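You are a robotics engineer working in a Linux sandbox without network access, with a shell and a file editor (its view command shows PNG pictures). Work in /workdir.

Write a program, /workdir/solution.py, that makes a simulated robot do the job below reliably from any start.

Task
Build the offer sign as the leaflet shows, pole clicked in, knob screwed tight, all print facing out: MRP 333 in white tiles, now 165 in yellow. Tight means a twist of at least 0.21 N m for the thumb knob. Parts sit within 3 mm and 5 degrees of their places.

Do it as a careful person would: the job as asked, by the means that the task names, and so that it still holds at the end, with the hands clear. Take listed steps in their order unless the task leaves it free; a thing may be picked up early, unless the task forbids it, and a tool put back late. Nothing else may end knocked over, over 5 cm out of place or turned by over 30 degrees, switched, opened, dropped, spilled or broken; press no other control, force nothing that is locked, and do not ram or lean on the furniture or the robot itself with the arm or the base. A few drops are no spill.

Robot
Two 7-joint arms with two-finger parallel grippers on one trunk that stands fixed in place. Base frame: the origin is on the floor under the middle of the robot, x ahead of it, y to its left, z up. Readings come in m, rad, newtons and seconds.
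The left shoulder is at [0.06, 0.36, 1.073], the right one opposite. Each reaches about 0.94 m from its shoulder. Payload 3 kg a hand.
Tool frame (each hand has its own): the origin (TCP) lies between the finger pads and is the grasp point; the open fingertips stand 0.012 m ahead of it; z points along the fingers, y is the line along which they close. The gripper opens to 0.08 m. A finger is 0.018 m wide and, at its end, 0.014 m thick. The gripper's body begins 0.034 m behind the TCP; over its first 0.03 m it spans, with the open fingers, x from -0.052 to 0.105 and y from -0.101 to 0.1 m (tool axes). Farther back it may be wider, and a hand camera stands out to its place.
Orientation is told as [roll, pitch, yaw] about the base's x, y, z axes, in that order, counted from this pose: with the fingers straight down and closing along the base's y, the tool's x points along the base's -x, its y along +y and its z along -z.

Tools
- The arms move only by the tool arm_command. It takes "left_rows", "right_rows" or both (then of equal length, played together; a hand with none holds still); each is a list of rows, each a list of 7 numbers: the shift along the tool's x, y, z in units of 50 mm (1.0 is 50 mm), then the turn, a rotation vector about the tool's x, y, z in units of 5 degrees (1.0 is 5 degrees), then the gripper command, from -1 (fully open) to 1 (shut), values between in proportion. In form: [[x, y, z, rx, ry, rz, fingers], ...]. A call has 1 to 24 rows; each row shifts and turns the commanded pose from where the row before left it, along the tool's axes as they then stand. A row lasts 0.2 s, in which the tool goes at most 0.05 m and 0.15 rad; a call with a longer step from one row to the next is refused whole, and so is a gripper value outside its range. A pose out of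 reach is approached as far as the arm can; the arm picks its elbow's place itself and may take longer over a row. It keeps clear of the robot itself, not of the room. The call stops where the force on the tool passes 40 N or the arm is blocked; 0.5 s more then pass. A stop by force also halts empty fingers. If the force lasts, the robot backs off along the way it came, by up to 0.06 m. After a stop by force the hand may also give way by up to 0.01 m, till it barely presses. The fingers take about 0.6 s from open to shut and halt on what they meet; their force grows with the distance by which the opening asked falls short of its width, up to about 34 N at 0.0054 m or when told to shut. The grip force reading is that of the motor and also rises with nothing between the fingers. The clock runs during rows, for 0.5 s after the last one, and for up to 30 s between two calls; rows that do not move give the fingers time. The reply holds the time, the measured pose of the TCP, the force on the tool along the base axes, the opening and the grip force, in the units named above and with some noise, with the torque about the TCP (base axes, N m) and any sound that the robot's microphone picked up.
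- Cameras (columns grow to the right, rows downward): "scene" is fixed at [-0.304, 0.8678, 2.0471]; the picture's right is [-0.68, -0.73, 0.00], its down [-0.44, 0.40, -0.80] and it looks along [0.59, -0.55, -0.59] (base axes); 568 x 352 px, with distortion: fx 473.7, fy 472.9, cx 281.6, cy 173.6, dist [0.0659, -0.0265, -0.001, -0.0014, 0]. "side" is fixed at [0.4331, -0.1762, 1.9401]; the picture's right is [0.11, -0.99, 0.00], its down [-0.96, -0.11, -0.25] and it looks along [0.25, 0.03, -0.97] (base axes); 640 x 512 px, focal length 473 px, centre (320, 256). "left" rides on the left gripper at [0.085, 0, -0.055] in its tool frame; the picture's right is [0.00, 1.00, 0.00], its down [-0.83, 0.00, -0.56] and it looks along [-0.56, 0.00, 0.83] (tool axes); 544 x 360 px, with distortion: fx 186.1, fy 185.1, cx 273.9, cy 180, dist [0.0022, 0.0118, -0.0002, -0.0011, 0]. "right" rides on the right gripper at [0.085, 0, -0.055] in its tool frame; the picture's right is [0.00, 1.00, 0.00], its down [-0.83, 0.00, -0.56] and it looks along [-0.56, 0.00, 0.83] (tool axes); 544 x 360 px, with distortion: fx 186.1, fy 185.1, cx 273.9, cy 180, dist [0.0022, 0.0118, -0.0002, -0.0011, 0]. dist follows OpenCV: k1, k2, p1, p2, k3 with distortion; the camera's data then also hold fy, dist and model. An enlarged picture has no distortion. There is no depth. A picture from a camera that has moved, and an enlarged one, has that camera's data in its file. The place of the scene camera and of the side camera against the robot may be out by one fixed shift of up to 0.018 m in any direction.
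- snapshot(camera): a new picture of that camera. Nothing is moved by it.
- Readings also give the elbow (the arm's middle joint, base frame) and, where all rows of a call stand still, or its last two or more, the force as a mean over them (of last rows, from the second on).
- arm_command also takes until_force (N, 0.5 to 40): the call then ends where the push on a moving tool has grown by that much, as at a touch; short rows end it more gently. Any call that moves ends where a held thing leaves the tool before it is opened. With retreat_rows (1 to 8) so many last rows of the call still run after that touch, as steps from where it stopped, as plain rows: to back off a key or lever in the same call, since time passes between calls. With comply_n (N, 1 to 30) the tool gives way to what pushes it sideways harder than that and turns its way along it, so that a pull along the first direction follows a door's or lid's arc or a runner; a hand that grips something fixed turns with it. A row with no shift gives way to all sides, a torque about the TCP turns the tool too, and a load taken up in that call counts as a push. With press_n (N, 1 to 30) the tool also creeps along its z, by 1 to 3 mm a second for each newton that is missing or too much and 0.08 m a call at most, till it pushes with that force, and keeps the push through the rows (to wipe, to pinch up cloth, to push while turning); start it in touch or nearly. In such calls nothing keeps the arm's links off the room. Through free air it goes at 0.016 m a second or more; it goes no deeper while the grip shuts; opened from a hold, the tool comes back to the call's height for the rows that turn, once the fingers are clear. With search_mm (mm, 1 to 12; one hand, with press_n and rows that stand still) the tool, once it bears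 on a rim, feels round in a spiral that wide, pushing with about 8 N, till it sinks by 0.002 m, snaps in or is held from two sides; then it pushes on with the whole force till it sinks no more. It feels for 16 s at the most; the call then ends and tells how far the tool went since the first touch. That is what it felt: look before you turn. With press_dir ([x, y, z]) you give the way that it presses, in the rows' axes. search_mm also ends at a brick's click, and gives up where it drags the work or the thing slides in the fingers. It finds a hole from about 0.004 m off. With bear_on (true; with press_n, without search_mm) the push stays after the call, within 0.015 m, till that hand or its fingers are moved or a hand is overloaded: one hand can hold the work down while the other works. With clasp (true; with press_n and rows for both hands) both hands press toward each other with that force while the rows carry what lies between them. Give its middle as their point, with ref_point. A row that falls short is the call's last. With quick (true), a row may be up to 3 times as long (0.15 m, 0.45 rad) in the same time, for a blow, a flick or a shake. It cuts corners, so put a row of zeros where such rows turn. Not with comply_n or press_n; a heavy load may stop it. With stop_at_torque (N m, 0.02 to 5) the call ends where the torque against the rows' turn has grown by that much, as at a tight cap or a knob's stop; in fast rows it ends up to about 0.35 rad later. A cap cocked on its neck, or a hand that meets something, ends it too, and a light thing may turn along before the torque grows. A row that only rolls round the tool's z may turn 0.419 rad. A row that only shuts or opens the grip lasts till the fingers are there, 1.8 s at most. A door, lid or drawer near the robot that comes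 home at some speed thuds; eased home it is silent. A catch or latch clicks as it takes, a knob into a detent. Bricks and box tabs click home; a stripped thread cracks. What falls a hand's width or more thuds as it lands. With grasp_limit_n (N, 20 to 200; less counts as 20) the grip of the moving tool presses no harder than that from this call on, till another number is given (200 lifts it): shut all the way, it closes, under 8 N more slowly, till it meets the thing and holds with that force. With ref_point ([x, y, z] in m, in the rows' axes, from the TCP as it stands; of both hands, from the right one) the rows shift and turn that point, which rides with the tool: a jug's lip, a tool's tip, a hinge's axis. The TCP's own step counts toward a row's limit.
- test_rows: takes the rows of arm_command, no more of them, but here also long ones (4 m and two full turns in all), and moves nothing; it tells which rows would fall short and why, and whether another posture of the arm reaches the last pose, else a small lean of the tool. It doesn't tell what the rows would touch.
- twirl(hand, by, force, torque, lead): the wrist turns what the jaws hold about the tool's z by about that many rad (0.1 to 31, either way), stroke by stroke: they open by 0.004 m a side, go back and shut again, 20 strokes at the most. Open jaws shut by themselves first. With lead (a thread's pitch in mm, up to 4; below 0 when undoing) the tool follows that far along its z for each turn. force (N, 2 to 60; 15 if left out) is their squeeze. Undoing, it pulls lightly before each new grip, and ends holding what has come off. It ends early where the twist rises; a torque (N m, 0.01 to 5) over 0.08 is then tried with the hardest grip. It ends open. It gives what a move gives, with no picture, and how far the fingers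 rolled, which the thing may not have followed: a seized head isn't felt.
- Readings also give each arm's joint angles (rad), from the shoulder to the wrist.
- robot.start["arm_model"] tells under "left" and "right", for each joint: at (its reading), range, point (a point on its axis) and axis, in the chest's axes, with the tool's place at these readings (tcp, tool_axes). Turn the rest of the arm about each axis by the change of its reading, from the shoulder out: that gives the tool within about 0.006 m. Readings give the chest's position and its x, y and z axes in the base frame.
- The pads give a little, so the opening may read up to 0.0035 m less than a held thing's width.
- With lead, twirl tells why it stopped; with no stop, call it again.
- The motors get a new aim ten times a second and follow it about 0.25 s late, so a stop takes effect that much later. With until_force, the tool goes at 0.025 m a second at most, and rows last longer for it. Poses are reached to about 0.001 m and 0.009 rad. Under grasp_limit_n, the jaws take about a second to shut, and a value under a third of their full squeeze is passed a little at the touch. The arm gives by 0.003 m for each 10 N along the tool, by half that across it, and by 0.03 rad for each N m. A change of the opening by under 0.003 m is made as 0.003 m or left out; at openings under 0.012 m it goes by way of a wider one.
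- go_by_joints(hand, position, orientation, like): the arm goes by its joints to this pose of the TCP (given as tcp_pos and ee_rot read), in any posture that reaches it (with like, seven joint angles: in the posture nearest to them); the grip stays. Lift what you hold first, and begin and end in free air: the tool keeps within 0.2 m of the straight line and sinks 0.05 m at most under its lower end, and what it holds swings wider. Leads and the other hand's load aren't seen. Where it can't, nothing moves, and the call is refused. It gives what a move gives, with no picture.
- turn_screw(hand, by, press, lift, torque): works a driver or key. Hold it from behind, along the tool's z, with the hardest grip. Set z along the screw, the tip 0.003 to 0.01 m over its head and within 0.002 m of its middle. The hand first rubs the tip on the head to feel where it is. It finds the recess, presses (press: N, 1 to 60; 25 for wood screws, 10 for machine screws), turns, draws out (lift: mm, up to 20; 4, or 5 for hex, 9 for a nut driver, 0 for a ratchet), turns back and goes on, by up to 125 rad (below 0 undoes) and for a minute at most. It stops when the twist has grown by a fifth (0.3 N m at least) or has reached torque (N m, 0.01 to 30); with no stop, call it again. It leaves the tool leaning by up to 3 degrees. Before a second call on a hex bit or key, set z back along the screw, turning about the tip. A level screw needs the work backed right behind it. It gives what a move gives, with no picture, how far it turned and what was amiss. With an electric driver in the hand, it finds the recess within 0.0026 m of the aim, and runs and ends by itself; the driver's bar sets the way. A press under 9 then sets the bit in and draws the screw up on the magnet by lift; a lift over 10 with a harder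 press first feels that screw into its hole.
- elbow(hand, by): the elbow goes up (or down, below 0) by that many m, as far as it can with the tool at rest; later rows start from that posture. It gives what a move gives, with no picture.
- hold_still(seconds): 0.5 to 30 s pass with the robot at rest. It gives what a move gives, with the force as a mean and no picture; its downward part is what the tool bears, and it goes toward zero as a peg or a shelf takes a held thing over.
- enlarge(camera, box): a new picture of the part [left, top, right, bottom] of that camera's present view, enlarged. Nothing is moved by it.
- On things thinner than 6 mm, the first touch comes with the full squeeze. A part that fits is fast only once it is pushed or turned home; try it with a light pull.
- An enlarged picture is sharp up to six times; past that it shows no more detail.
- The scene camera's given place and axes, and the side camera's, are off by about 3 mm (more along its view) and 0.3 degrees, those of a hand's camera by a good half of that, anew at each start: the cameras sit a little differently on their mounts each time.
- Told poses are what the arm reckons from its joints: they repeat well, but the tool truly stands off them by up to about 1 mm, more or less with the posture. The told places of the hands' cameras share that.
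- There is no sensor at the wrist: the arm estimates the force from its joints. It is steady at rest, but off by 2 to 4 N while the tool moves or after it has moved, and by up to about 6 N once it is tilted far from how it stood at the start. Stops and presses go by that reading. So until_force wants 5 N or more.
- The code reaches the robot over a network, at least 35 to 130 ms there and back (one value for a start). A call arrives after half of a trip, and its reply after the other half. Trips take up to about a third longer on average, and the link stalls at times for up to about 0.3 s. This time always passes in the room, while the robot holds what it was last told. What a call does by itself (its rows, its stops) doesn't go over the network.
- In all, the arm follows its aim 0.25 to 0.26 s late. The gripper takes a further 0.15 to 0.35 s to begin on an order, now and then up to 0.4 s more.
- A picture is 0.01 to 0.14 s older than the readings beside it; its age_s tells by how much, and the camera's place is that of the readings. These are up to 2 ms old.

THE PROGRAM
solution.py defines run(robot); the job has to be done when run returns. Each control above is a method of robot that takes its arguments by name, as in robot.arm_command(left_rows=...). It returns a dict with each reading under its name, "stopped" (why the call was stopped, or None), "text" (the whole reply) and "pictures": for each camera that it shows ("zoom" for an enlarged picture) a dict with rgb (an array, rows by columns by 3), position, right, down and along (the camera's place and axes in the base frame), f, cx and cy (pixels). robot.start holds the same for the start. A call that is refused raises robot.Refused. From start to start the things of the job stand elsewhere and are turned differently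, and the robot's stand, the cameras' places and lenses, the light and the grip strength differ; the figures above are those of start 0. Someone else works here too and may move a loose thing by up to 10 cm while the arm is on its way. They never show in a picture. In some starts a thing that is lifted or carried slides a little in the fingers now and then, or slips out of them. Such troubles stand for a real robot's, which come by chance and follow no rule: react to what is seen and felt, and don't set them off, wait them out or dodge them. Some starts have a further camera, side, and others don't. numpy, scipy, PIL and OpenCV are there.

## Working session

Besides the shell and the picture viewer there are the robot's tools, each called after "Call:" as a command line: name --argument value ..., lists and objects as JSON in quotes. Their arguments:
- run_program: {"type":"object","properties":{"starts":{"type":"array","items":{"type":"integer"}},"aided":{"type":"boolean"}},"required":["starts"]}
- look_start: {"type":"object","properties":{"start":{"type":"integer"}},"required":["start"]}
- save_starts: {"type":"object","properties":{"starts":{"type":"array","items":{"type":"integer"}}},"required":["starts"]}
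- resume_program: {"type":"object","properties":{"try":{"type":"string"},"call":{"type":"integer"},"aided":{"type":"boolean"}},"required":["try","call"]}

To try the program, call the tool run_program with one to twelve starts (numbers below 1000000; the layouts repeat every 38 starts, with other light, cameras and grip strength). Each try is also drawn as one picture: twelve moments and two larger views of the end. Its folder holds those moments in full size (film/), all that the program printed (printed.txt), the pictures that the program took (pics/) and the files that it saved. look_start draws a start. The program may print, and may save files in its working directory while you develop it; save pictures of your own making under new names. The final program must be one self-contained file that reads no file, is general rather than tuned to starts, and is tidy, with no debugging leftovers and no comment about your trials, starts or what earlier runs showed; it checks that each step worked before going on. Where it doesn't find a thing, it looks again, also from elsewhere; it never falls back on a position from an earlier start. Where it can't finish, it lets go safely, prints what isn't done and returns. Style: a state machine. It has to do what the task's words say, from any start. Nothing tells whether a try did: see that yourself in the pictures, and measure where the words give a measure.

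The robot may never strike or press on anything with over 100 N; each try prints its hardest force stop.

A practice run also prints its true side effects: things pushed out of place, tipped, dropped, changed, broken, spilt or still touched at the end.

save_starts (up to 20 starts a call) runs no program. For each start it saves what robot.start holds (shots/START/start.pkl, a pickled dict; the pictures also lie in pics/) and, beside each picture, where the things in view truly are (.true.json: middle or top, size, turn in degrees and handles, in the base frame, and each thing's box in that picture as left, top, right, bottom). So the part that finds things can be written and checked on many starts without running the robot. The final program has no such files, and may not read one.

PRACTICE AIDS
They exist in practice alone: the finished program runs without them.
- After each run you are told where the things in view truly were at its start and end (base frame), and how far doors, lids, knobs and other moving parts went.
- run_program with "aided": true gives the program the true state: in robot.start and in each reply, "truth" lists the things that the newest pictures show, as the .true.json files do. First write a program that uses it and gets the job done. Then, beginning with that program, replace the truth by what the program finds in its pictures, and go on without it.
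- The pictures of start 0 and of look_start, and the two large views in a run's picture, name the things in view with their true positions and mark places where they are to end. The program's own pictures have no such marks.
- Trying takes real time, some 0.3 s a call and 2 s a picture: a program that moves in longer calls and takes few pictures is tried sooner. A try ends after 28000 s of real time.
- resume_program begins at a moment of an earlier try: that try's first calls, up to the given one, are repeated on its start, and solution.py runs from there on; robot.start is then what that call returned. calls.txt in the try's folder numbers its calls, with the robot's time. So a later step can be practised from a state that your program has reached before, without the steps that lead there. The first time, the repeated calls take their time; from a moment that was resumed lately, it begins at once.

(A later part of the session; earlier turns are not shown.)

```bash
cd /workdir && cut -c1-200 runs/038_start161/log.txt | tail -90
```

```text
#75 140s/458s approach right foot  lean 0 cost 1.02 -> station
      o022 fit foot 0.68 moved [1.1 0.5 0.7] 0.2deg  err [1.5 1.3 0.4] h0 tilt0 
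      o023 fit foot 0.65 moved [ 0.1  0.  -0.1] 0.0deg  err [1.6 1.3 0.3] h0 tilt0 
#79 152s/465s grasp 
      gap 24.9
#86 158s/470s drag [-24.   0.   0.]
       right arm_command #87 ['stopped in row 5 (right hand): touch; the commanded pose now'] [-6.7, -3.7, -0.4] 0.0249
#89 163s/475s search foot
      o024 find foot 0.63 [700.0 -67.4 875.7] h5.9 t0.0  err [ 1.3  1.2 -0.1] h-0 tilt0 3s
      o025 find foot 0.58 [698.9 -67.6 875.7] h5.9 t0.0  err [ 0.1  1.1 -0.1] h-0 tilt0 3s
      look_for foot True 0.62  err [-0.1  0.9 -0.6] h-0 tilt0
#94 171s/489s plan_pull 
#94 171s/491s approach right pole  lean 10 cost 1.13 -> foot
      o026 fit pole 0.73 moved [-0.4 -0.2 -0.2] 0.8deg  err [0.8 0.9 0.4] h1 tilt0 
      o027 fit pole 0.71 moved [ 1.5  0.  -0.2] 0.1deg  err [2.3 0.9 0.2] h1 tilt0 
#99 181s/497s grasp 
      gap 16.0
#107 190s/504s carry 
      way [[692, 123, 201], [698, 45, 281], [593, 33, 205], [540, 38, 214], [502, 14, 199], [323, 55, 232], [254, 19, 220]]
#113 201s/521s align 
      o028 fit foot 0.68 moved [1.1 1.6 0.4] 0.4deg  err [ 1.   2.4 -0.2] h0 tilt0 
      o029 side 0.51 bias [ 1.4  3.7 -1.2] span 289 slant 68 yaw -19
      o030 held pole 2 0.61/0.61/0.50 moved [ 0.1 -0.3  0.4] 1.0deg  err [ 1.4  3.6 -0.3] h0 tilt1
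#123 211s/534s insert 
      height 1.5 [-2.2 -2.1  8.6]
#124 215s/540s click 
       right arm_command #125 ['heard: snap'] [-9.4, -3.5, 29.6] 0.016
      press 30 {} [-0.7 -0.5 -1.1] ["right joints allow a turn about the tool's z of: [3.665, -2.443]", 'heard: snap']
#127 219s/546s release 
#129 223s/548s verify 
      o031 fit foot 0.67 moved [-0.2 -0.2  0. ] 0.0deg  err [ 0.9  2.2 -0.2] h0 tilt0 
      o032 fit pole 0.74 moved [ 0.2 -0.   0.5] 0.8deg  err [ 0.8  2.8 -0.3] h-90 tilt0 
      misfit 0.2 0.5 0.8
#130 223s/549s approach right frame  lean 0 cost 1.09 -> pole
      o033 fit frame 0.56 moved [0.4 1.8 0.2] 0.2deg  err [0.9 2.9 0.9] h0 tilt0 
      o034 fit frame 0.54 moved [0.2 0.  0. ] 0.1deg  err [1.1 3.  0.9] h0 tilt0 
#137 235s/559s grasp 
      gap 23.6
#142 242s/565s carry 
      way [[550, 122, 132], [380, 75, 327], [319, 43, 318], [252, 20, 249]]
#145 250s/585s align 
      o035 fit pole 0.79 moved [-1.2  0.2  0. ] 0.3deg  err [-0.6  2.9 -0.8] h-90 tilt0 
      o036 held frame 1 0.42/0.47/0.16 moved [-28.3  -3.6  77.5] 80.4deg  err [-27.7  -0.9  77.7] h0 tilt0
      replan True None cost 1.09
#147 250s/591s carry 
#147 250s/591s lay_down 
      way [[252, 20, 249], [662, 44, 164], [920, 11, 47]]
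       right arm_command #151 ['stopped in row 10 (right hand): touch; the commanded pose no'] [-1.3, -2.6, -1.6] 0.0239
#153 268s/628s search frame
       right arm_command #155 ['heard: thud, thud, thud, thud'] [-0.2, -0.8, -2.7] 0.0329
      o037 tum01 far 3 0.10 0.10 0.10 0.09 at [ 675.4 -508.3  929.3] y [ 0.3  0.  -1. ] z [-1.  -0.1 -0.3]  err [809.4 116.7 905.3] h-48 tilt112 34s
      look_round False 0.06 
      find frame nothing
      find frame nothing
      o038 tum02 far 3 0.08 0.09 0.07 0.07 at [ 782.5 -467.5  970.9] y [-0.7  0.3  0.6] z [-0.7 -0.2 -0.7]  err [916.5 157.5 946.9] h126 tilt112 33s
      look_round False 0.07 
      o039 tum03 far 3 0.08 0.07 0.07 0.08 at [ 817.2 -458.6  910.6] y [-0.4  0.2  0.9] z [-0.9 -0.  -0.4]  err [951.2 166.4 886.6] h125 tilt112 29s
      look_round False 0.06 
      o040 tum04 far 3 0.07 0.07 0.05 0.05 at [ 781.5 -251.8  994.5] y [-0.7 -0.4 -0.6] z [-0.1 -0.8  0.6]  err [915.5 373.2 970.5] h5 tilt112 32s
      look_round False 0.06 
      o041 tum05 far 3 0.07 0.07 0.07 0.07 at [649.2 107.6 925.1] y [-0.3 -0.1 -1. ] z [-1.   0.   0.3]  err [783.2 732.6 901.1] h-53 tilt112 37s
      look_round False 0.05 
      o042 tum06 far 3 0.09 0.07 0.07 0.07 at [573.8 256.9 915.6] y [ 0.  -0.1 -1. ] z [1. 0. 0.]  err [707.8 881.9 891.6] h129 tilt112 35s
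      look_round False 0.07 
      find frame nothing
      find frame nothing
      find frame nothing
      o043 find frame 0.07 [829.5 -465.6 884.0] h170.6 t0.0  err [993.9 154.4 920.5] h-61 tilt112 3s
      find frame nothing
      find frame nothing
      find frame nothing
      find frame nothing
      o044 find frame 0.03 [840.9 -463.8 876.0] h149.2 t0.0  err [1001.4  145.5  912.5] h-83 tilt112 3s
      find frame nothing
      find frame nothing
      find frame nothing
      find frame nothing
      find frame nothing
      find frame nothing
      find frame nothing
      find frame nothing
      find frame nothing
      find frame nothing
      find frame nothing
      find frame nothing
      find frame nothing
      find frame nothing
      find frame nothing
#253 617s/1079s give_up 
#253 617s/1079s finish 
```

```bash
cd /workdir && cat src/70_eyes.py
```

```text
# ---------------------------------------------------------------------------
# Looking: where to stand, how to find a thing, and how to measure it.
# ---------------------------------------------------------------------------

HINT = 0.16
SURVEY_STANDS = [(0.52, 0.25), (0.47, 0.36), (0.5, 0.17)]
# How far a thing may stand off its believed pose: mm along, and degrees about, the base axes.
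SWAY = {FOOT: ((4, 4, 0.5), (0, 0, 2)), POLE: ((4, 4, 0.7), (0.7, 0.7, 2)), FRAME: ((4, 4, 3), (2, 2, 2)),
        KNOB: ((4, 4, 0.6), (0, 0, 4)), RACK: ((4, 4, 0.5), (0, 0, 1.5)), HOLDER: ((4, 4, 0.5), (0, 0, 1.5)),
        **{shape: ((3, 3, 1), (1, 1, 1.5)) for shape in CARDS}}


def shows(thing, match, expected=True):
    """Whether a match is good enough.  The large parts have many faint edges."""
    if thing.shape.size > 0.1:
        return match.score > (0.28 if expected else 0.36)
    return match.score > (0.33 if expected else 0.5 if thing.fallen else 0.42)


class Eyes:
    """Keeps the world up to date with what the hands' cameras see."""

    def __init__(self, world):
        self.world, self.arms = world, world.arms
        self.chance = np.random.default_rng(0)

    def park(self, arm):
        """Takes an arm to its rest, and there into its usual posture if it has lost that."""
        for goal in (nudged(arm.aim, (arm.rest - arm.aim)[:3, 3]), arm.rest):
            if arm.contorted():
                with suppress(NoWay):
                    arm.go(*self.world.route(arm, goal))
                if distance(arm.pose, arm.rest) < 0.15:
                    arm.unwind()
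        if distance(arm.pose, arm.rest) > 0.02:
            arm.go(*self.world.route(arm, arm.rest))

    def travel(self, arm, goal):
        """Takes an arm to a pose, with the other one out of the way."""
        self.park(self.world.other(arm))
        if arm.contorted() and not self.world.load_of(arm):
            self.park(arm)
        arm.go(*self.world.route(arm, goal))

    def stands(self, arms, points, span, slant, yaw, floor, blockers, seen=()):
        """Arms and poses from which a camera shows the points, with the hand above the floor; the best first."""
        world, stands = self.world, []
        target = (points.min(axis=0) + points.max(axis=0)) / 2
        for arm, extra, more_slant, more_yaw in product(arms, (0, 0.06, 0.12), (0, -12, 12, 24), (0, 25, -25, 50, -50)):
            pose = arm.viewpoint(target, span + extra, (slant + more_slant) * DEG, (yaw + more_yaw) * DEG)
            if arm.reaches(pose, 0.015) and world.lowest(arm, pose) > floor:
                eye = arm.camera(pose)[:3, 3]
                covered = np.any([shape.hides(place, eye, points) for shape, place in blockers], axis=0).mean()
                alike = sum(np.linalg.norm(unit(view.eye - target) - unit(eye - target)) < 0.35 for view in seen)
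                cost = (2 * covered + alike + 4 * extra + abs(more_slant) / 100 + abs(more_yaw) / 200
                        + 0.4 * distance(arm.pose, pose) + 0.5 * bool(world.load_of(arm)))
                stands.append((cost, arm, pose))
        return [stand[1:] for stand in sorted(stands, key=lambda stand: stand[0])]

    def stand_over(self, points, span, slant=32, yaw=0, floor=0.0, hidden=(), seen=()):
        """Brings a camera to where it shows the points well, and otherwise than the views seen.  Gives its arm."""
        world = self.world
        for arm, pose in self.stands(self.arms, points, span, slant, yaw, floor, world.bodies(*hidden), seen):
            if world.room(arm, pose, max(arm.gap, arm.opening)) > SAFE_GAP - MM:
                self.travel(arm, pose)
                return arm
        raise NoWay("no camera can be brought there")

    def view_of(self, thing):
        """A view of a thing from close by, and of a card's face.  If need be, a camera is brought there."""
        def shows_well(arm):
            sight = carry(invert(thing.pose), arm.camera()[:3, 3]) - thing.shape.middle
            edge_on = thing.shape in CARDS and abs(unit(sight)[1]) < 0.35
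            return np.linalg.norm(sight) < 0.4 and arm.faces(thing.corners) and not edge_on

        ready = sorted(filter(shows_well, self.arms), key=lambda arm: distance(arm.camera(), thing.pose))
        arm = ready[0] if ready else self.stand_over(thing.corners, 0.14 + thing.shape.size, 45, hidden=[thing])
        return self.look_past(arm, thing.corners, 0.02)

    def look_past(self, arm, points, margin):
        """A view of the points, in which the other hand may stand."""
        view, other = arm.look_at(points, margin), self.world.other(arm)
        view.blockers += [(finger_shape(round(other.gap / MM)), other.pose), (HAND, other.pose)]
        return view

    def side_view(self, holder, seat):
        """The other camera's view of a held part over its seat, set right by the seat's base; or None.

        A part can slide only between the pads, so the view is taken along the line on which the fingers close."""
        world = self.world
        arm, part, base = world.other(holder), world.load_of(holder), seat.base
        across = holder.pose[:3, 1] * np.sign(holder.pose[:3, 1] @ (1, -arm.handedness, 0))
        yaw = float(np.clip(math.atan2(across[1], across[0]) / DEG, -65, 65))
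        points = np.vstack([part.edges_near(seat.mouth, 0.2 if part is world.pole else 0.08), base.edges_near(seat.mouth, 0.04)])
        blockers = world.bodies(part) + world.arm_bodies(holder, holder.pose, holder.gap)
        stands = [pose for _, pose in self.stands([arm], points, 0.27, 60, yaw, 0.0, blockers)]
        for pose in islice((pose for pose in stands if world.leeway(arm, pose, arm.gap) > SAFE_GAP - MM), 3):
            with suppress(NoWay):
                arm.go(*world.route(arm, pose))
                view = self.look_past(arm, points, 0.02)
                freedom = np.hstack([freedoms(view.camera, (4, 4, 0.5)), freedoms(rotation=(0.5, 0.5, 0.7))])
                match = self.match(base, [view], freedom, seat.mouth)
                if shows(base, match):
                    view.camera = nudged(view.camera, seat.mouth - carry(match.pose @ invert(base.pose), seat.mouth))
                    return view
        return None

    def sway(self, thing, share=1.0):
        move, rotation = SWAY[thing.shape]
        if thing is self.world.frame and self.world.knob.fast:
            move, rotation = (4, 4, 1.5), (0.5, 0.5, 2)
        return freedoms(np.eye(4), move, rotation) * share

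    def match(self, thing, views, freedom, pivot=None):
        world = self.world
        parts = world.family(thing) if thing is world.rack else [thing]
        return fit(world.whole(thing) if parts[1:] else thing.shape, thing.pose, views, freedom, world.bodies(*parts), pivot)

    def measure(self, thing, views, freedom):
        """Fits a thing's pose to the views; gives whether it showed in them."""
        match = self.match(thing, views, freedom)
        if shows(thing, match):
            thing.pose = match.pose
        return shows(thing, match)

    def hidden(self, thing, views):
        return exposure(thing.shape, thing.pose, views, self.world.bodies(thing))[0] < 0.3

    def require(self, thing, views, freedom):
        """Measures a thing, unless others hide it.  If it does not show, it or what it sits in has to be looked for."""
        if self.measure(thing, views, freedom):
            thing.misses = 0
        elif not self.hidden(thing, views):
            thing.misses += 1
            if thing.misses % 2 or not thing.fast:
                if thing.misses % 2 == 0 and thing.seat:
                    thing.lose()
                thing.root.sure = False
                raise Setback(f"the {thing.name} is not where it was")
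        if thing.fallen and thing.shape in CARDS:
            pose = oriented(thing.shape, thing.pose, views, self.world.bodies(thing))
            if angle_between(pose, thing.pose) > 1:
                thing.attach(None, pose)
                raise Setback(f"the {thing.name} is the other way round")

    def observe(self, arm, thing, share=1.0):
        freedom = self.sway(thing, share)
        if thing.shape in CARDS and abs(arm.pose[:3, 1] @ thing.pose[:3, 1]) > 0.7:
            freedom = freedoms(thing.pose, (0.8, 3, 0.6), (1, 0.4, 1.5)) * share
        self.require(thing, [arm.look_at(thing.corners)], freedom)

    def observe_load(self, arm, views):
        """Measures how a part sits between the fingers.  It is taken to have slid only where that shows clearly.

        A view from the side has the last word on how far to its left or right the part is."""
        part, tool = self.world.load_of(arm), arm.pose
        fit_from = partial(fit, part.shape, views=views, others=self.world.bodies(part), pivot=tool[:3, 3])
        play = 2.5 if views[1:] else 0.8
        held = fit_from(part.pose, freedom=freedoms(tool, (play, 0.6, play), (0.6, 1.2, 0.6)))
        for most in (21, 84):
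            slid = max((fit_from(tool @ turn(EY, angle * DEG) @ part.offset, freedom=freedoms(tool, (7, 0.7, 7), (0.7, 4, 0.7)))
                        for angle in range(-most, most + 1, 7)), key=lambda match: match.score)
            match = slid if slid.score > held.score + 0.04 else held
            if match.score > 0.45:
                break
        if not shows(part, match):
            raise Setback(f"the {part.name} does not show in the hand")
        part.pose = match.pose
        for view in views[1:]:
            match = fit_from(part.pose, views=[view], freedom=freedoms(view.camera, (2.5, 1.5, 0)))
            if match.score > 0.4:
                part.pose = nudged(part.pose, view.camera[:3, 0] * (view.camera[:3, 0] @ (match.pose - part.pose)[:3, 3]))

    def centre_on_stud(self, views):
        """The stud has some play in the frame's hole, so the knob's seat is taken to be where the stud shows."""
        frame = self.world.frame
        pole = frame.pose @ invert(at(FRAME_ON_POLE))
        match = fit(STUD, pole, views, freedoms(move=(1.5, 1.5, 1)), self.world.bodies(self.world.pole))
        if match.score > 0.4:
            frame.pose = nudged(frame.pose, (match.pose - pole)[:3, 3] * (1, 1, 0))

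    def find(self, thing, spots, views):
        """The best match round the spots for a thing with all that sits in it."""
        world = self.world
        levels = (TABLE_TOP,) if thing in (world.rack, world.holder, world.foot) else LEVELS
        return find(world.whole(thing), ways_to_rest(thing.shape, thing.fallen), [spot[:2] for spot in spots], views,
                    world.bodies(*world.family(thing)), levels)

    def survey(self):
        """Finds the rack, by it the station, and roughly the other large things."""
        world = self.world
        for x, y in SURVEY_STANDS:
            views = []
            for arm in self.arms:
                arm.go(shift(x, arm.handedness * y, 1.17) @ turn(EY, -15 * DEG) @ DOWN)
                views += [arm.look_at([(ahead, arm.handedness * (y + aside), 0.93) for ahead in (0.55, 0.9)
                                       for aside in band], 0) for band in ((-0.3, 0.03), (-0.03, 0.3))]
            rack = self.find(world.rack, list(product(np.arange(0.5, 0.9, CELL), np.arange(0, 0.56, CELL))), views)
            if rack.score > 1.5 * HINT:
                break
        else:
            raise Setback("the tile rack is nowhere to be seen")
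        world.station.pose = world.rack.pose = rack.pose
        spots = world.table_spots(np.arange(0.2, 0.93, CELL), np.arange(-0.06, 0.27, CELL))
        for thing in (world.holder, world.foot, world.frame):
            match = self.find(thing, spots, views)
            if match.score > HINT:
                thing.pose = match.pose

    def glimpse(self, thing, target, slant, yaw):
        """Looks from afar round a point of the table, and gives the best match."""
        world = self.world
        whole, floor = world.whole(thing), self.floor_over(thing)
        spots = np.array([(target[0] + x, target[1] + y, HOLDER_TOP) for x, y in product((-CELL, 0, CELL), repeat=2)])
        arm = self.stand_over(spots + 0.015 * EZ, 0.27, slant, yaw, floor, world.family(thing))
        view = arm.look_at(np.vstack([spots, spots + whole.size * EZ]), 0.03 + whole.size / 3)
        return self.find(thing, spots, [view.without(world.bodies(thing)) if thing.fallen else view])

    def floor_over(self, thing):
        """A height above which a hand cannot touch the thing, wherever it stands."""
        return FOOT_TOP + self.world.whole(thing).corners[:, 2].max() + 0.012

    def confirm(self, thing, pose, slant, yaw):
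        """Looks closely at where a thing seems to be.  Gives whether it is there."""
        world = self.world
        family, whole = world.family(thing), world.whole(thing)
        corners = carry(pose, whole.corners)
        arm = self.stand_over(corners, 0.13 + 0.7 * whole.size, slant, yaw, self.floor_over(thing), family)
        match = self.find(thing, [carry(pose, thing.shape.middle)], [arm.look_at(corners, 0.025)])
        if match.score > HINT:
            view = arm.look_at(carry(match.pose, whole.corners))
            match = fit(whole, match.pose, [view], self.sway(thing), world.bodies(*family))
            if shows(thing, match, expected=bool(family[1:]) and near(match.pose, thing.pose, 6 * MM, 3 * DEG)):
                thing.pose, thing.sure = match.pose, True
        return thing.sure

    def look_for(self, thing, target, slant, yaw):
        """Gives whether a thing is found round a point.  If it is gone from where it just was, it is near."""
        with suppress(NoWay):
            for _ in range(2):
                match = self.glimpse(thing, target, slant, yaw)
                if match.score > HINT and (
                        self.examine(thing, match.pose) if thing.fallen else self.confirm(thing, match.pose, slant, yaw)):
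                    return True
                if match.score < 2 * HINT:
                    break
                target = carry(match.pose, thing.shape.middle)
        return False

    def views_round(self, thing, points, span, margin):
        """Views of the points from up to three sides."""
        views = []
        for slant, yaw in ((14, 0), (38, 45), (38, -45)):
            with suppress(NoWay):
                arm = self.stand_over(points, span, slant, yaw, self.floor_over(thing), [thing], views)
                views.append(arm.look_at(points, margin))
        return views

    def examine(self, part, pose):
        """Looks closely and from several sides at where a fallen part seems to be.  Gives whether it is there."""
        shape, others = part.shape, self.world.bodies(part)
        views = self.views_round(part, carry(pose, shape.corners), 0.13 + 0.7 * shape.size, 0.025)
        poses = varied(shape, carry(pose, [shape.middle]), pose[None, :3, :3], 12000, 15 * MM, self.chance)
        for pose, score in tumble(shape, poses, views, others, self.chance)[:1] if views else ():
            match = fit(shape, pose, views, slack(shape, pose) / 2, others)
            if score > 2 * HINT and shows(part, match, expected=False) and not part.doubtful(match.pose):
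                part.pose, part.sure = laid_flat(shape, match.pose), True
        return part.sure

    def look_round(self, part, target):
        """Gives whether a fallen part is found round a point: first from afar, then closely where it seems to be."""
        shape, others, tried = part.shape, self.world.bodies(part), []
        area = [(target[0] + x, target[1] + y, HOLDER_TOP + 0.015) for x, y in product((-0.1, 0, 0.1), repeat=2)]
        views = self.views_round(part, np.array([target, *area]), 0.3, 0.06 + shape.size / 3)
        if views:
            for pose, score in tumble(shape, scatter(shape, target, 0.18, views, others, self.chance), views, others, self.chance):
                middle = carry(pose, shape.middle)
                fresh = all(np.linalg.norm(middle - each) > 0.03 for each in tried) and not part.doubtful(pose)
                if fresh and score > 1.3 * HINT and len(tried) < 3:
                    tried.append(middle)
                    if self.examine(part, pose):
                        return True
        return False

    def look_in(self, part, seat):
        """Gives whether a part that was lost sits in this seat."""
        world = self.world
        with world.supposing():
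            part.attach(seat.base, seat.offsets[0], seat)
            there = self.measure(part, [self.view_of(part)], freedoms(move=(2, 2, 6), rotation=(2, 2, 2)))
            offset = part.offset
        if there:
            part.attach(seat.base, offset, seat)
        return there

    def hunt(self, thing, most=None):
        """Looks for a thing round where it was, and then all over the table, from several sides."""
        world = self.world
        for arm in self.arms:
            lack = self.floor_over(thing) - world.lowest(arm, arm.pose)
            if lack > 0:
                with suppress(NoWay):
                    arm.go(*world.route(arm, arm.within_reach(raised(arm.pose, lack))))
        hint = thing.middle if thing.known else carry(world.station.pose, (0.7, 0.05, 0))
        by_nearness = partial(sorted, key=lambda spot: np.linalg.norm(spot - hint))
        table = by_nearness(world.table_spots(np.arange(-0.18, 0.95, 0.22), (-0.02, 0.18)))
        sides = ((30, 0), (10, 0), (26, 45), (26, -45))
        looks = [(self.look_for, hint, *side) for side in sides if thing.known]
        if thing.fallen:
            areas = by_nearness(world.table_spots(np.arange(-0.2, 0.9, 0.26), [0.04]))
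            looks, sides = [(self.look_round, hint), *looks[:2], *((self.look_round, area) for area in areas)], sides[:2]
        looks += [(self.look_for, spot, *side) for spots in (table[:5], table[5:]) for side in sides for spot in spots]
        return any(look(thing, *where) for look, *where in looks[:most])

    def read_tiles(self, slant):
        """Reads the digits of the tiles in the rack."""
        world = self.world
        tiles = [tile for tile in world.tiles if tile.base is world.rack]
        arm = self.stand_over(np.vstack([tile.corners for tile in tiles]), 0.22, slant, hidden=world.family(world.rack))
        for shape in TILES:
            row = [tile for tile in tiles if tile.shape is shape]
            view = arm.look_at(np.vstack([tile.corners for tile in row]))
            for tile in row:
                match = self.match(tile, [view], self.sway(tile, 0.6))
                if shows(tile, match):
                    tile.digit = read_digit(shape, match.pose, view) or tile.digit
```

```bash
cd /workdir && ls runs/038_start161 | head -80; cut -c1-200 runs/038_start161/log.txt | head -60; cat runs/038_start161/printed.txt | tail
```

```text
calls.txt
film
film.png
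find01.pkl
find02.pkl
log.txt
o001_find_tile_rack.jpg
o002_find_parts_holder.jpg
o003_find_foot.jpg
o004_find_frame.jpg
o005_find_tile_rack.jpg
o006_find_tile_rack.jpg
o007_find_parts_holder.jpg
o008_find_parts_holder.jpg
o009_find_foot.jpg
o010_find_foot.jpg
o011_find_frame.jpg
o012_find_frame.jpg
o013_find_knob.jpg
o014_find_knob.jpg
o015_foot.jpg
o016_foot.jpg
o017_find_foot.jpg
o018_find_foot.jpg
o019_foot.jpg
o020_find_foot.jpg
o021_find_foot.jpg
o022_foot.jpg
o023_foot.jpg
o024_find_foot.jpg
o025_find_foot.jpg
o026_pole.jpg
o027_pole.jpg
o028_foot.jpg
o029_side_foot.jpg
o030_held_pole.jpg
o031_foot.jpg
o032_pole.jpg
o033_frame.jpg
o034_frame.jpg
o035_pole.jpg
o036_held_frame.jpg
o037_tumble_frame.jpg
o038_tumble_frame.jpg
o039_tumble_frame.jpg
o040_tumble_frame.jpg
o041_tumble_frame.jpg
o042_tumble_frame.jpg
o043_find_frame.jpg
o044_find_frame.jpg
pics
printed.txt
solution.py
state0004.pkl
state0010.pkl
state0016.pkl
state0023.pkl
state0028.pkl
state0033.pkl
state0037.pkl
state0061.pkl
state0066.pkl
state0070.pkl
state0075.pkl
state0089.pkl
state0094.pkl
state0130.pkl
state0153.pkl
tum01.pkl
tum02.pkl
tum03.pkl
tum04.pkl
tum05.pkl
tum06.pkl
#0 0s/0s calibrate 
#4 0s/2s survey 
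      o001 find tile rack 0.45 [680.7 186.3 876.0] h-0.2 t0.0  err [0.7 1.3 0.8] h-0 tilt0 11s
      o002 find parts holder 0.48 [724.6 -385.6 876.0] h-1.8 t0.0  14s
      o003 find foot 0.56 [817.2 -108.9 875.7] h7.4 t0.0  err [ 3.6  1.6 -0.1] h0 tilt0 82s
      o004 find frame 0.55 [800.2 -365.8 884.0] h-1.9 t0.0  err [1.5 1.2 0.5] h0 tilt0 111s
#10 4s/224s search tile rack
      o005 find tile rack 0.47 [680.8 185.8 876.0] h0.0 t0.0  10s
      o006 find tile rack 0.51 [680.5 185.5 876.0] h0.2 t0.0  4s
      look_for tile rack True 0.58 
#16 41s/261s search parts holder
      o007 find parts holder 0.48 [724.9 -385.9 876.0] h-1.5 t0.0  err [1.9 0.1 0. ] h1 tilt0 6s
      o008 find parts holder 0.56 [724.6 -385.7 876.0] h-1.6 t0.0  err [1.6 0.3 0. ] h0 tilt0 5s
      look_for parts holder True 0.57  err [1.5 0.3 0.2] h0 tilt0
#23 52s/281s search foot
      o009 find foot 0.63 [814.9 -109.0 875.7] h7.3 t0.0  err [ 1.2  1.6 -0.1] h0 tilt0 13s
      o010 find foot 0.57 [812.9 -110.0 875.7] h6.8 t0.0  err [-0.8  1.  -0.1] h-0 tilt0 2s
      look_for foot True 0.62  err [ 0.1  1.  -0.5] h0 tilt0
#28 60s/304s search frame
      o011 find frame 0.49 [800.0 -365.8 884.0] h-1.3 t0.0  err [1.3 0.9 0.5] h1 tilt0 20s
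      o012 find frame 0.63 [799.3 -365.7 884.0] h-1.7 t0.0  err [0.5 1.2 0.5] h0 tilt0 13s
      look_for frame True 0.66  err [0.5 1.2 0.6] h0 tilt0
#33 69s/347s read_tiles 
       ['3', '8', '3', '2', '3', '5', '7', '1', '8', '6']
#37 80s/355s plan_pull 
      o013 find knob 0.42 [693.7 -505.4 884.0] h-3.0 t0.0  err [1.7 0.6 0. ] h-57 tilt0 15s
      o014 find knob 0.65 [692.6 -505.8 884.0] h-9.0 t0.0  err [0.6 0.2 0. ] h-63 tilt0 7s
      look_for knob True 0.71  err [0.8 0.1 0.1] h-63 tilt0
#43 92s/391s approach right foot  lean 10 cost 1.14 -> station
      o015 fit foot 0.58 moved [ 0.5  0.4 -0.1] 0.1deg  err [ 0.7  1.4 -0.6] h0 tilt0 
      o016 fit foot 0.60 moved [ 0.6 -0.1 -0. ] 0.2deg  err [ 1.2  1.3 -0.6] h0 tilt0 
#51 105s/400s grasp 
      gap 24.9
#58 112s/405s drag [-40.   0.   0.]
#61 118s/412s search foot
      o017 find foot 0.64 [779.4 -110.5 875.7] h7.3 t0.0  err [ 1.7  1.2 -0.1] h0 tilt0 8s
      o018 find foot 0.57 [779.2 -110.9 875.7] h7.1 t0.0  err [ 1.5  0.9 -0.1] h0 tilt0 4s
      look_for foot True 0.61  err [ 0.8  0.8 -0.5] h0 tilt0
#66 124s/429s plan_pull 
#66 124s/431s approach right foot  lean 0 cost 1.02 -> station
      o019 fit foot 0.06 moved [-3.7 -3.5 -0. ] 0.2deg  err [ 53.1 -48.7  -0.5] h1 tilt0 FAILED
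   SETBACK the foot is not where it was 
#68 129s/435s recover 
#70 132s/437s search foot
      o020 find foot 0.58 [721.7 -65.5 875.7] h6.2 t0.0  err [-0.   1.  -0.1] h0 tilt0 7s
      o021 find foot 0.59 [722.2 -65.8 875.7] h6.1 t0.0  err [ 0.4  0.8 -0.1] h0 tilt0 2s
      look_for foot True 0.61  err [ 0.5  0.7 -0.3] h-0 tilt0
#75 140s/452s plan_pull 
#75 140s/458s approach right foot  lean 0 cost 1.02 -> station
      o022 fit foot 0.68 moved [1.1 0.5 0.7] 0.2deg  err [1.5 1.3 0.4] h0 tilt0 
      o023 fit foot 0.65 moved [ 0.1  0.  -0.1] 0.0deg  err [1.6 1.3 0.3] h0 tilt0 
#79 152s/465s grasp 
      gap 24.9
#86 158s/470s drag [-24.   0.   0.]
       right arm_command #87 ['stopped in row 5 (right hand): touch; the commanded pose now'] [-6.7, -3.7, -0.4] 0.0249
#89 163s/475s search foot
      o024 find foot 0.63 [700.0 -67.4 875.7] h5.9 t0.0  err [ 1.3  1.2 -0.1] h-0 tilt0 3s
      o025 find foot 0.58 [698.9 -67.6 875.7] h5.9 t0.0  err [ 0.1  1.1 -0.1] h-0 tilt0 3s
      look_for foot True 0.62  err [-0.1  0.9 -0.6] h-0 tilt0
#94 171s/489s plan_pull 
Setback: the foot is not where it was.
The frame is nowhere to be seen.
Not done: frame on the pole; knob screwed tight; yellow 1 in the now row; yellow 6 in the now row; yellow 5 in the now row; white 3 in the MRP row; white 3 in the MRP row; white 3 in the MRP row; name plate in the frame; disc in the frame.
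```

View /workdir/runs/038_start161/o036_held_frame.jpg

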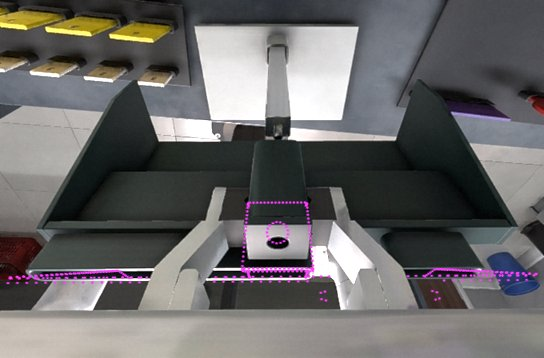

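View /workdir/runs/038_start161/film.png

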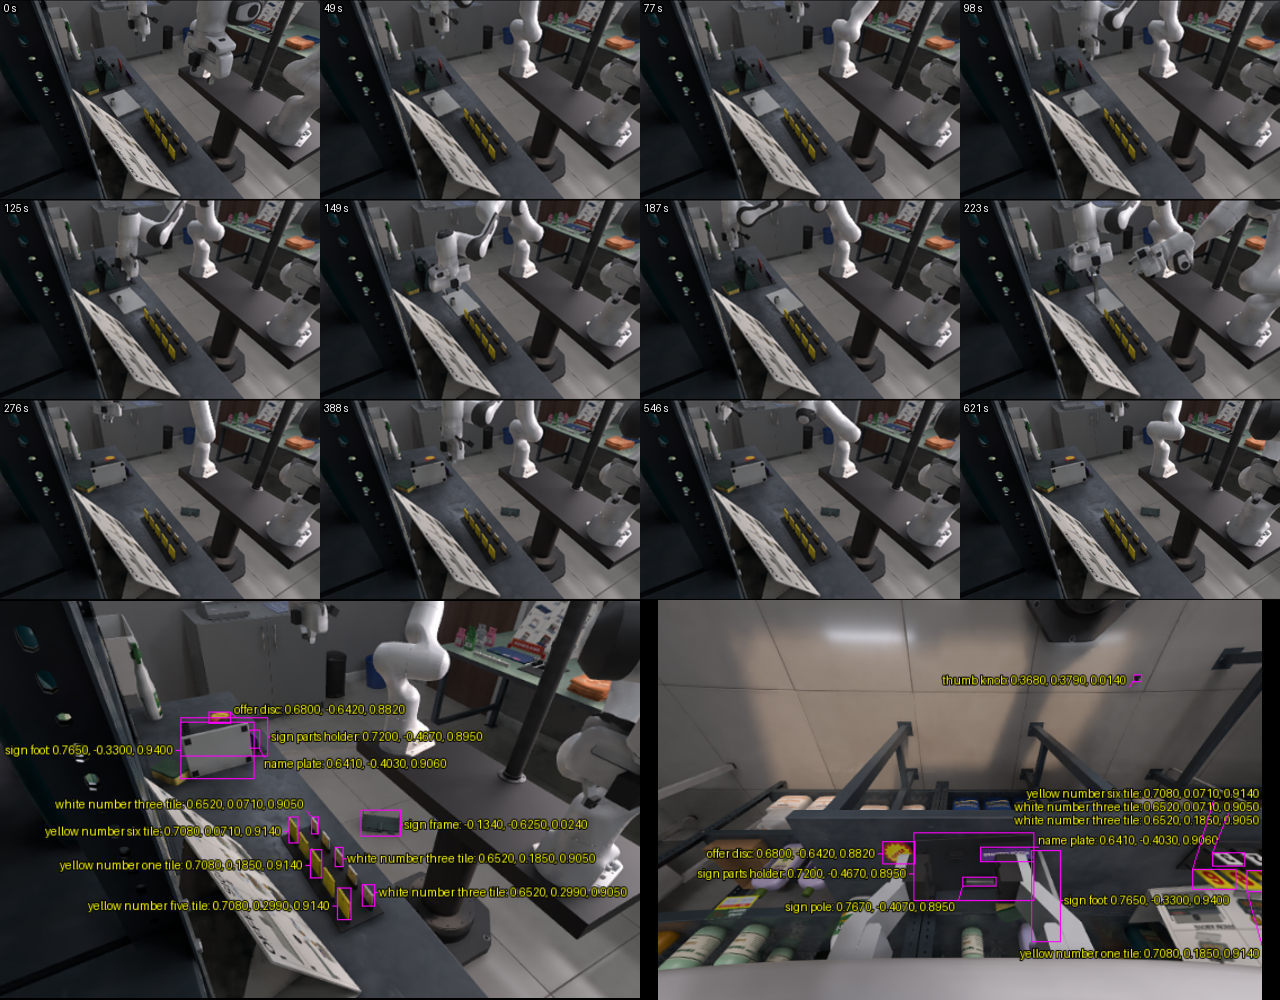

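```bash
cd /workdir && grep -h "held frame" runs/03[1-8]_start*/log.txt | cut -c1-130 | awk '{$1=""; print}' | sort -k4 | head -80
```

```text
 held frame 1 0.42/0.42 moved [-1. -0.4 0.1] 0.6deg err [ 0.6 1.4 -0.1] h0 tilt1
 held frame 1 0.42/0.47/0.16 moved [-28.3 -3.6 77.5] 80.4deg err [-27.7 -0.9 77.7] h0 tilt0
 held frame 2 0.43/0.44/0.54 moved [-0.4 -0.2 0. ] 1.0deg err [-0.2 0.3 1.7] h-0 tilt0
 held frame 1 0.43/0.46 moved [0.6 1.5 0.2] 0.9deg err [ 0.8 0.6 -0.7] h-1 tilt1
 held frame 2 0.44/0.44 moved [-0.9 0.2 -1.1] 0.4deg err [-0.9 1.9 1.3] h-0 tilt1
 held frame 1 0.44/0.48/0.14 moved [-33.4 -8.4 73.2] 78.3deg err [-35.1 -8.3 73. ] h0 tilt0
 held frame 1 0.46/0.46 moved [0.9 0.1 0.5] 0.3deg err [-0.8 0.5 -0.4] h-0 tilt1
 held frame 1 0.46/0.47 moved [-1.1 0.5 -0.1] 0.6deg err [ 0.2 -1.3 0. ] h-1 tilt1
 held frame 1 0.47/0.47/0.26 moved [1.1 0.2 0.2] 0.2deg err [-0.7 -1.4 0.1] h0 tilt0
 held frame 1 0.48/0.48 moved [-2.4 0.7 0.6] 0.8deg err [ 0.7 -0.2 0.2] h-0 tilt1
 held frame 1 0.48/0.49 moved [0.9 0.4 0.9] 0.4deg err [-1. -1.7 0.9] h0 tilt0
 held frame 1 0.49/0.49 moved [-0.3 0.2 0.2] 0.3deg err [ 0.7 -1.7 1.5] h0 tilt0
 held frame 1 0.49/0.49 moved [-0.7 0. -0.6] 0.1deg err [0.1 1.1 0.6] h0 tilt0
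 held frame 1 0.49/0.49/0.19 moved [-0.8 0.2 0.5] 0.5deg err [-0.5 -1. 0.4] h-0 tilt0
 held frame 2 0.51/0.51 moved [-0.6 -0.1 -0.7] 0.2deg err [ 0.6 -1.4 0.7] h-0 tilt0
 held frame 1 0.51/0.51/0.19 moved [ 0.4 -0.5 0.1] 0.1deg err [-1.7 -0.9 0. ] h0 tilt0
 held frame 1 0.51/0.51/0.21 moved [-1.3 -0.1 -0.3] 0.1deg err [ 1.8 -0.4 0.6] h0 tilt0
 held frame 1 0.51/0.52 moved [-0.1 0. 0.4] 0.4deg err [-1. -0.7 0.4] h0 tilt0
 held frame 1 0.52/0.52 moved [-1.3 0. -0.2] 0.3deg err [ 2.1 -1.6 0. ] h0 tilt0
 held frame 1 0.52/0.52 moved [0.6 0.2 0.3] 0.4deg err [-0.6 0. -0.3] h-0 tilt0
 held frame 1 0.53/0.53/0.30 moved [-1.8 0.6 -0.1] 0.6deg err [1.1 0.7 1.1] h0 tilt0
 held frame 1 0.54/0.54 moved [ 0. -0.4 0.8] 0.1deg err [ 0.1 -1.2 -0.1] h-0 tilt0
 held frame 1 0.54/0.54 moved [1.2 0.2 0.3] 0.4deg err [-2. 0.6 0.6] h0 tilt1
 held frame 1 0.54/0.54/0.22 moved [-1.2 0.4 0.9] 0.8deg err [ 0.6 -1.9 0.2] h-0 tilt0
 held frame 1 0.54/0.55 moved [1.5 0.8 0.1] 0.3deg err [-0.5 -2.2 0.4] h0 tilt1
 held frame 1 0.56/0.56 moved [-0.3 -0.1 0.6] 0.1deg err [-0.9 1. 0.2] h0 tilt0
 held frame 1 0.56/0.56 moved [-1.4 -0.3 -0.4] 0.3deg err [1.6 0.9 0.5] h-0 tilt0
 held frame 1 0.56/0.56 moved [-1.7 0.2 0.7] 0.3deg err [ 2.1 -0.3 0.9] h0 tilt1
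 held frame 1 0.57/0.57 moved [ 0.8 0.1 -0.1] 0.4deg err [-0.9 0.7 0.2] h0 tilt1
 held frame 1 0.57/0.57 moved [-0.1 0.2 0.1] 0.2deg err [-0.3 -0.7 0.4] h0 tilt0
 held frame 1 0.57/0.57/0.28 moved [-0.1 0.1 0.2] 0.3deg err [-0.5 -0.7 0.7] h-0 tilt0
 held frame 1 0.57/0.57/0.28 moved [-0.8 -0.1 0.4] 0.2deg err [ 1.8 -0.9 1.4] h-0 tilt0
 held frame 1 0.57/0.58/0.30 moved [ 2. -0.6 0.6] 0.2deg err [-1.3 -1.2 0.1] h-1 tilt0
 held frame 1 0.59/0.59 moved [ 0.5 -0.1 0.1] 0.2deg err [-1. -0.5 -0.8] h-0 tilt1
 held frame 1 0.59/0.59/0.23 moved [ 0.1 0.2 -0.3] 0.4deg err [-0.1 1.4 0.8] h0 tilt0
 held frame 1 0.59/0.59/0.36 moved [-0.1 0.9 0.5] 0.3deg err [ 0.3 -0.6 -0.5] h1 tilt0
 held frame 1 0.60/0.60 moved [1.3 0.4 1.3] 0.4deg err [-2.2 -0.7 0.5] h-0 tilt1
 held frame 1 0.60/0.60/0.37 moved [ 0.3 -0.2 0.1] 0.2deg err [-0.3 0.2 1. ] h0 tilt0
 held frame 1 0.60/0.61 moved [-1.5 0.7 -0.2] 0.5deg err [ 1.5 -1.8 1. ] h-0 tilt0
 held frame 1 0.61/0.61/0.32 moved [-0.7 0.2 0.7] 0.3deg err [ 1.4 1.4 -0.3] h0 tilt0
 held frame 1 0.62/0.62 moved [ 0.5 -0.3 0.7] 0.3deg err [-0.8 0.8 -0.7] h-0 tilt0
 held frame 1 0.63/0.63 moved [ 0.4 0.5 -0.1] 0.7deg err [ 0.8 2.7 -0.2] h-1 tilt0
 held frame 1 0.64/0.65/0.33 moved [ 0.8 -0.1 0.1] 0.2deg err [-0.6 0.5 0.7] h0 tilt0
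 held frame 1 0.65/0.65 moved [-1.3 -0.1 0.1] 0.4deg err [1.4 0.8 1. ] h0 tilt0
 held frame 1 0.65/0.65 moved [0.6 0.2 0.8] 0.5deg err [-1.2 1.7 -0. ] h-0 tilt0
 held frame 1 0.70/0.71 moved [-0.2 -0.1 0.3] 0.2deg err [ 0.9 -0.5 0.5] h0 tilt0
```

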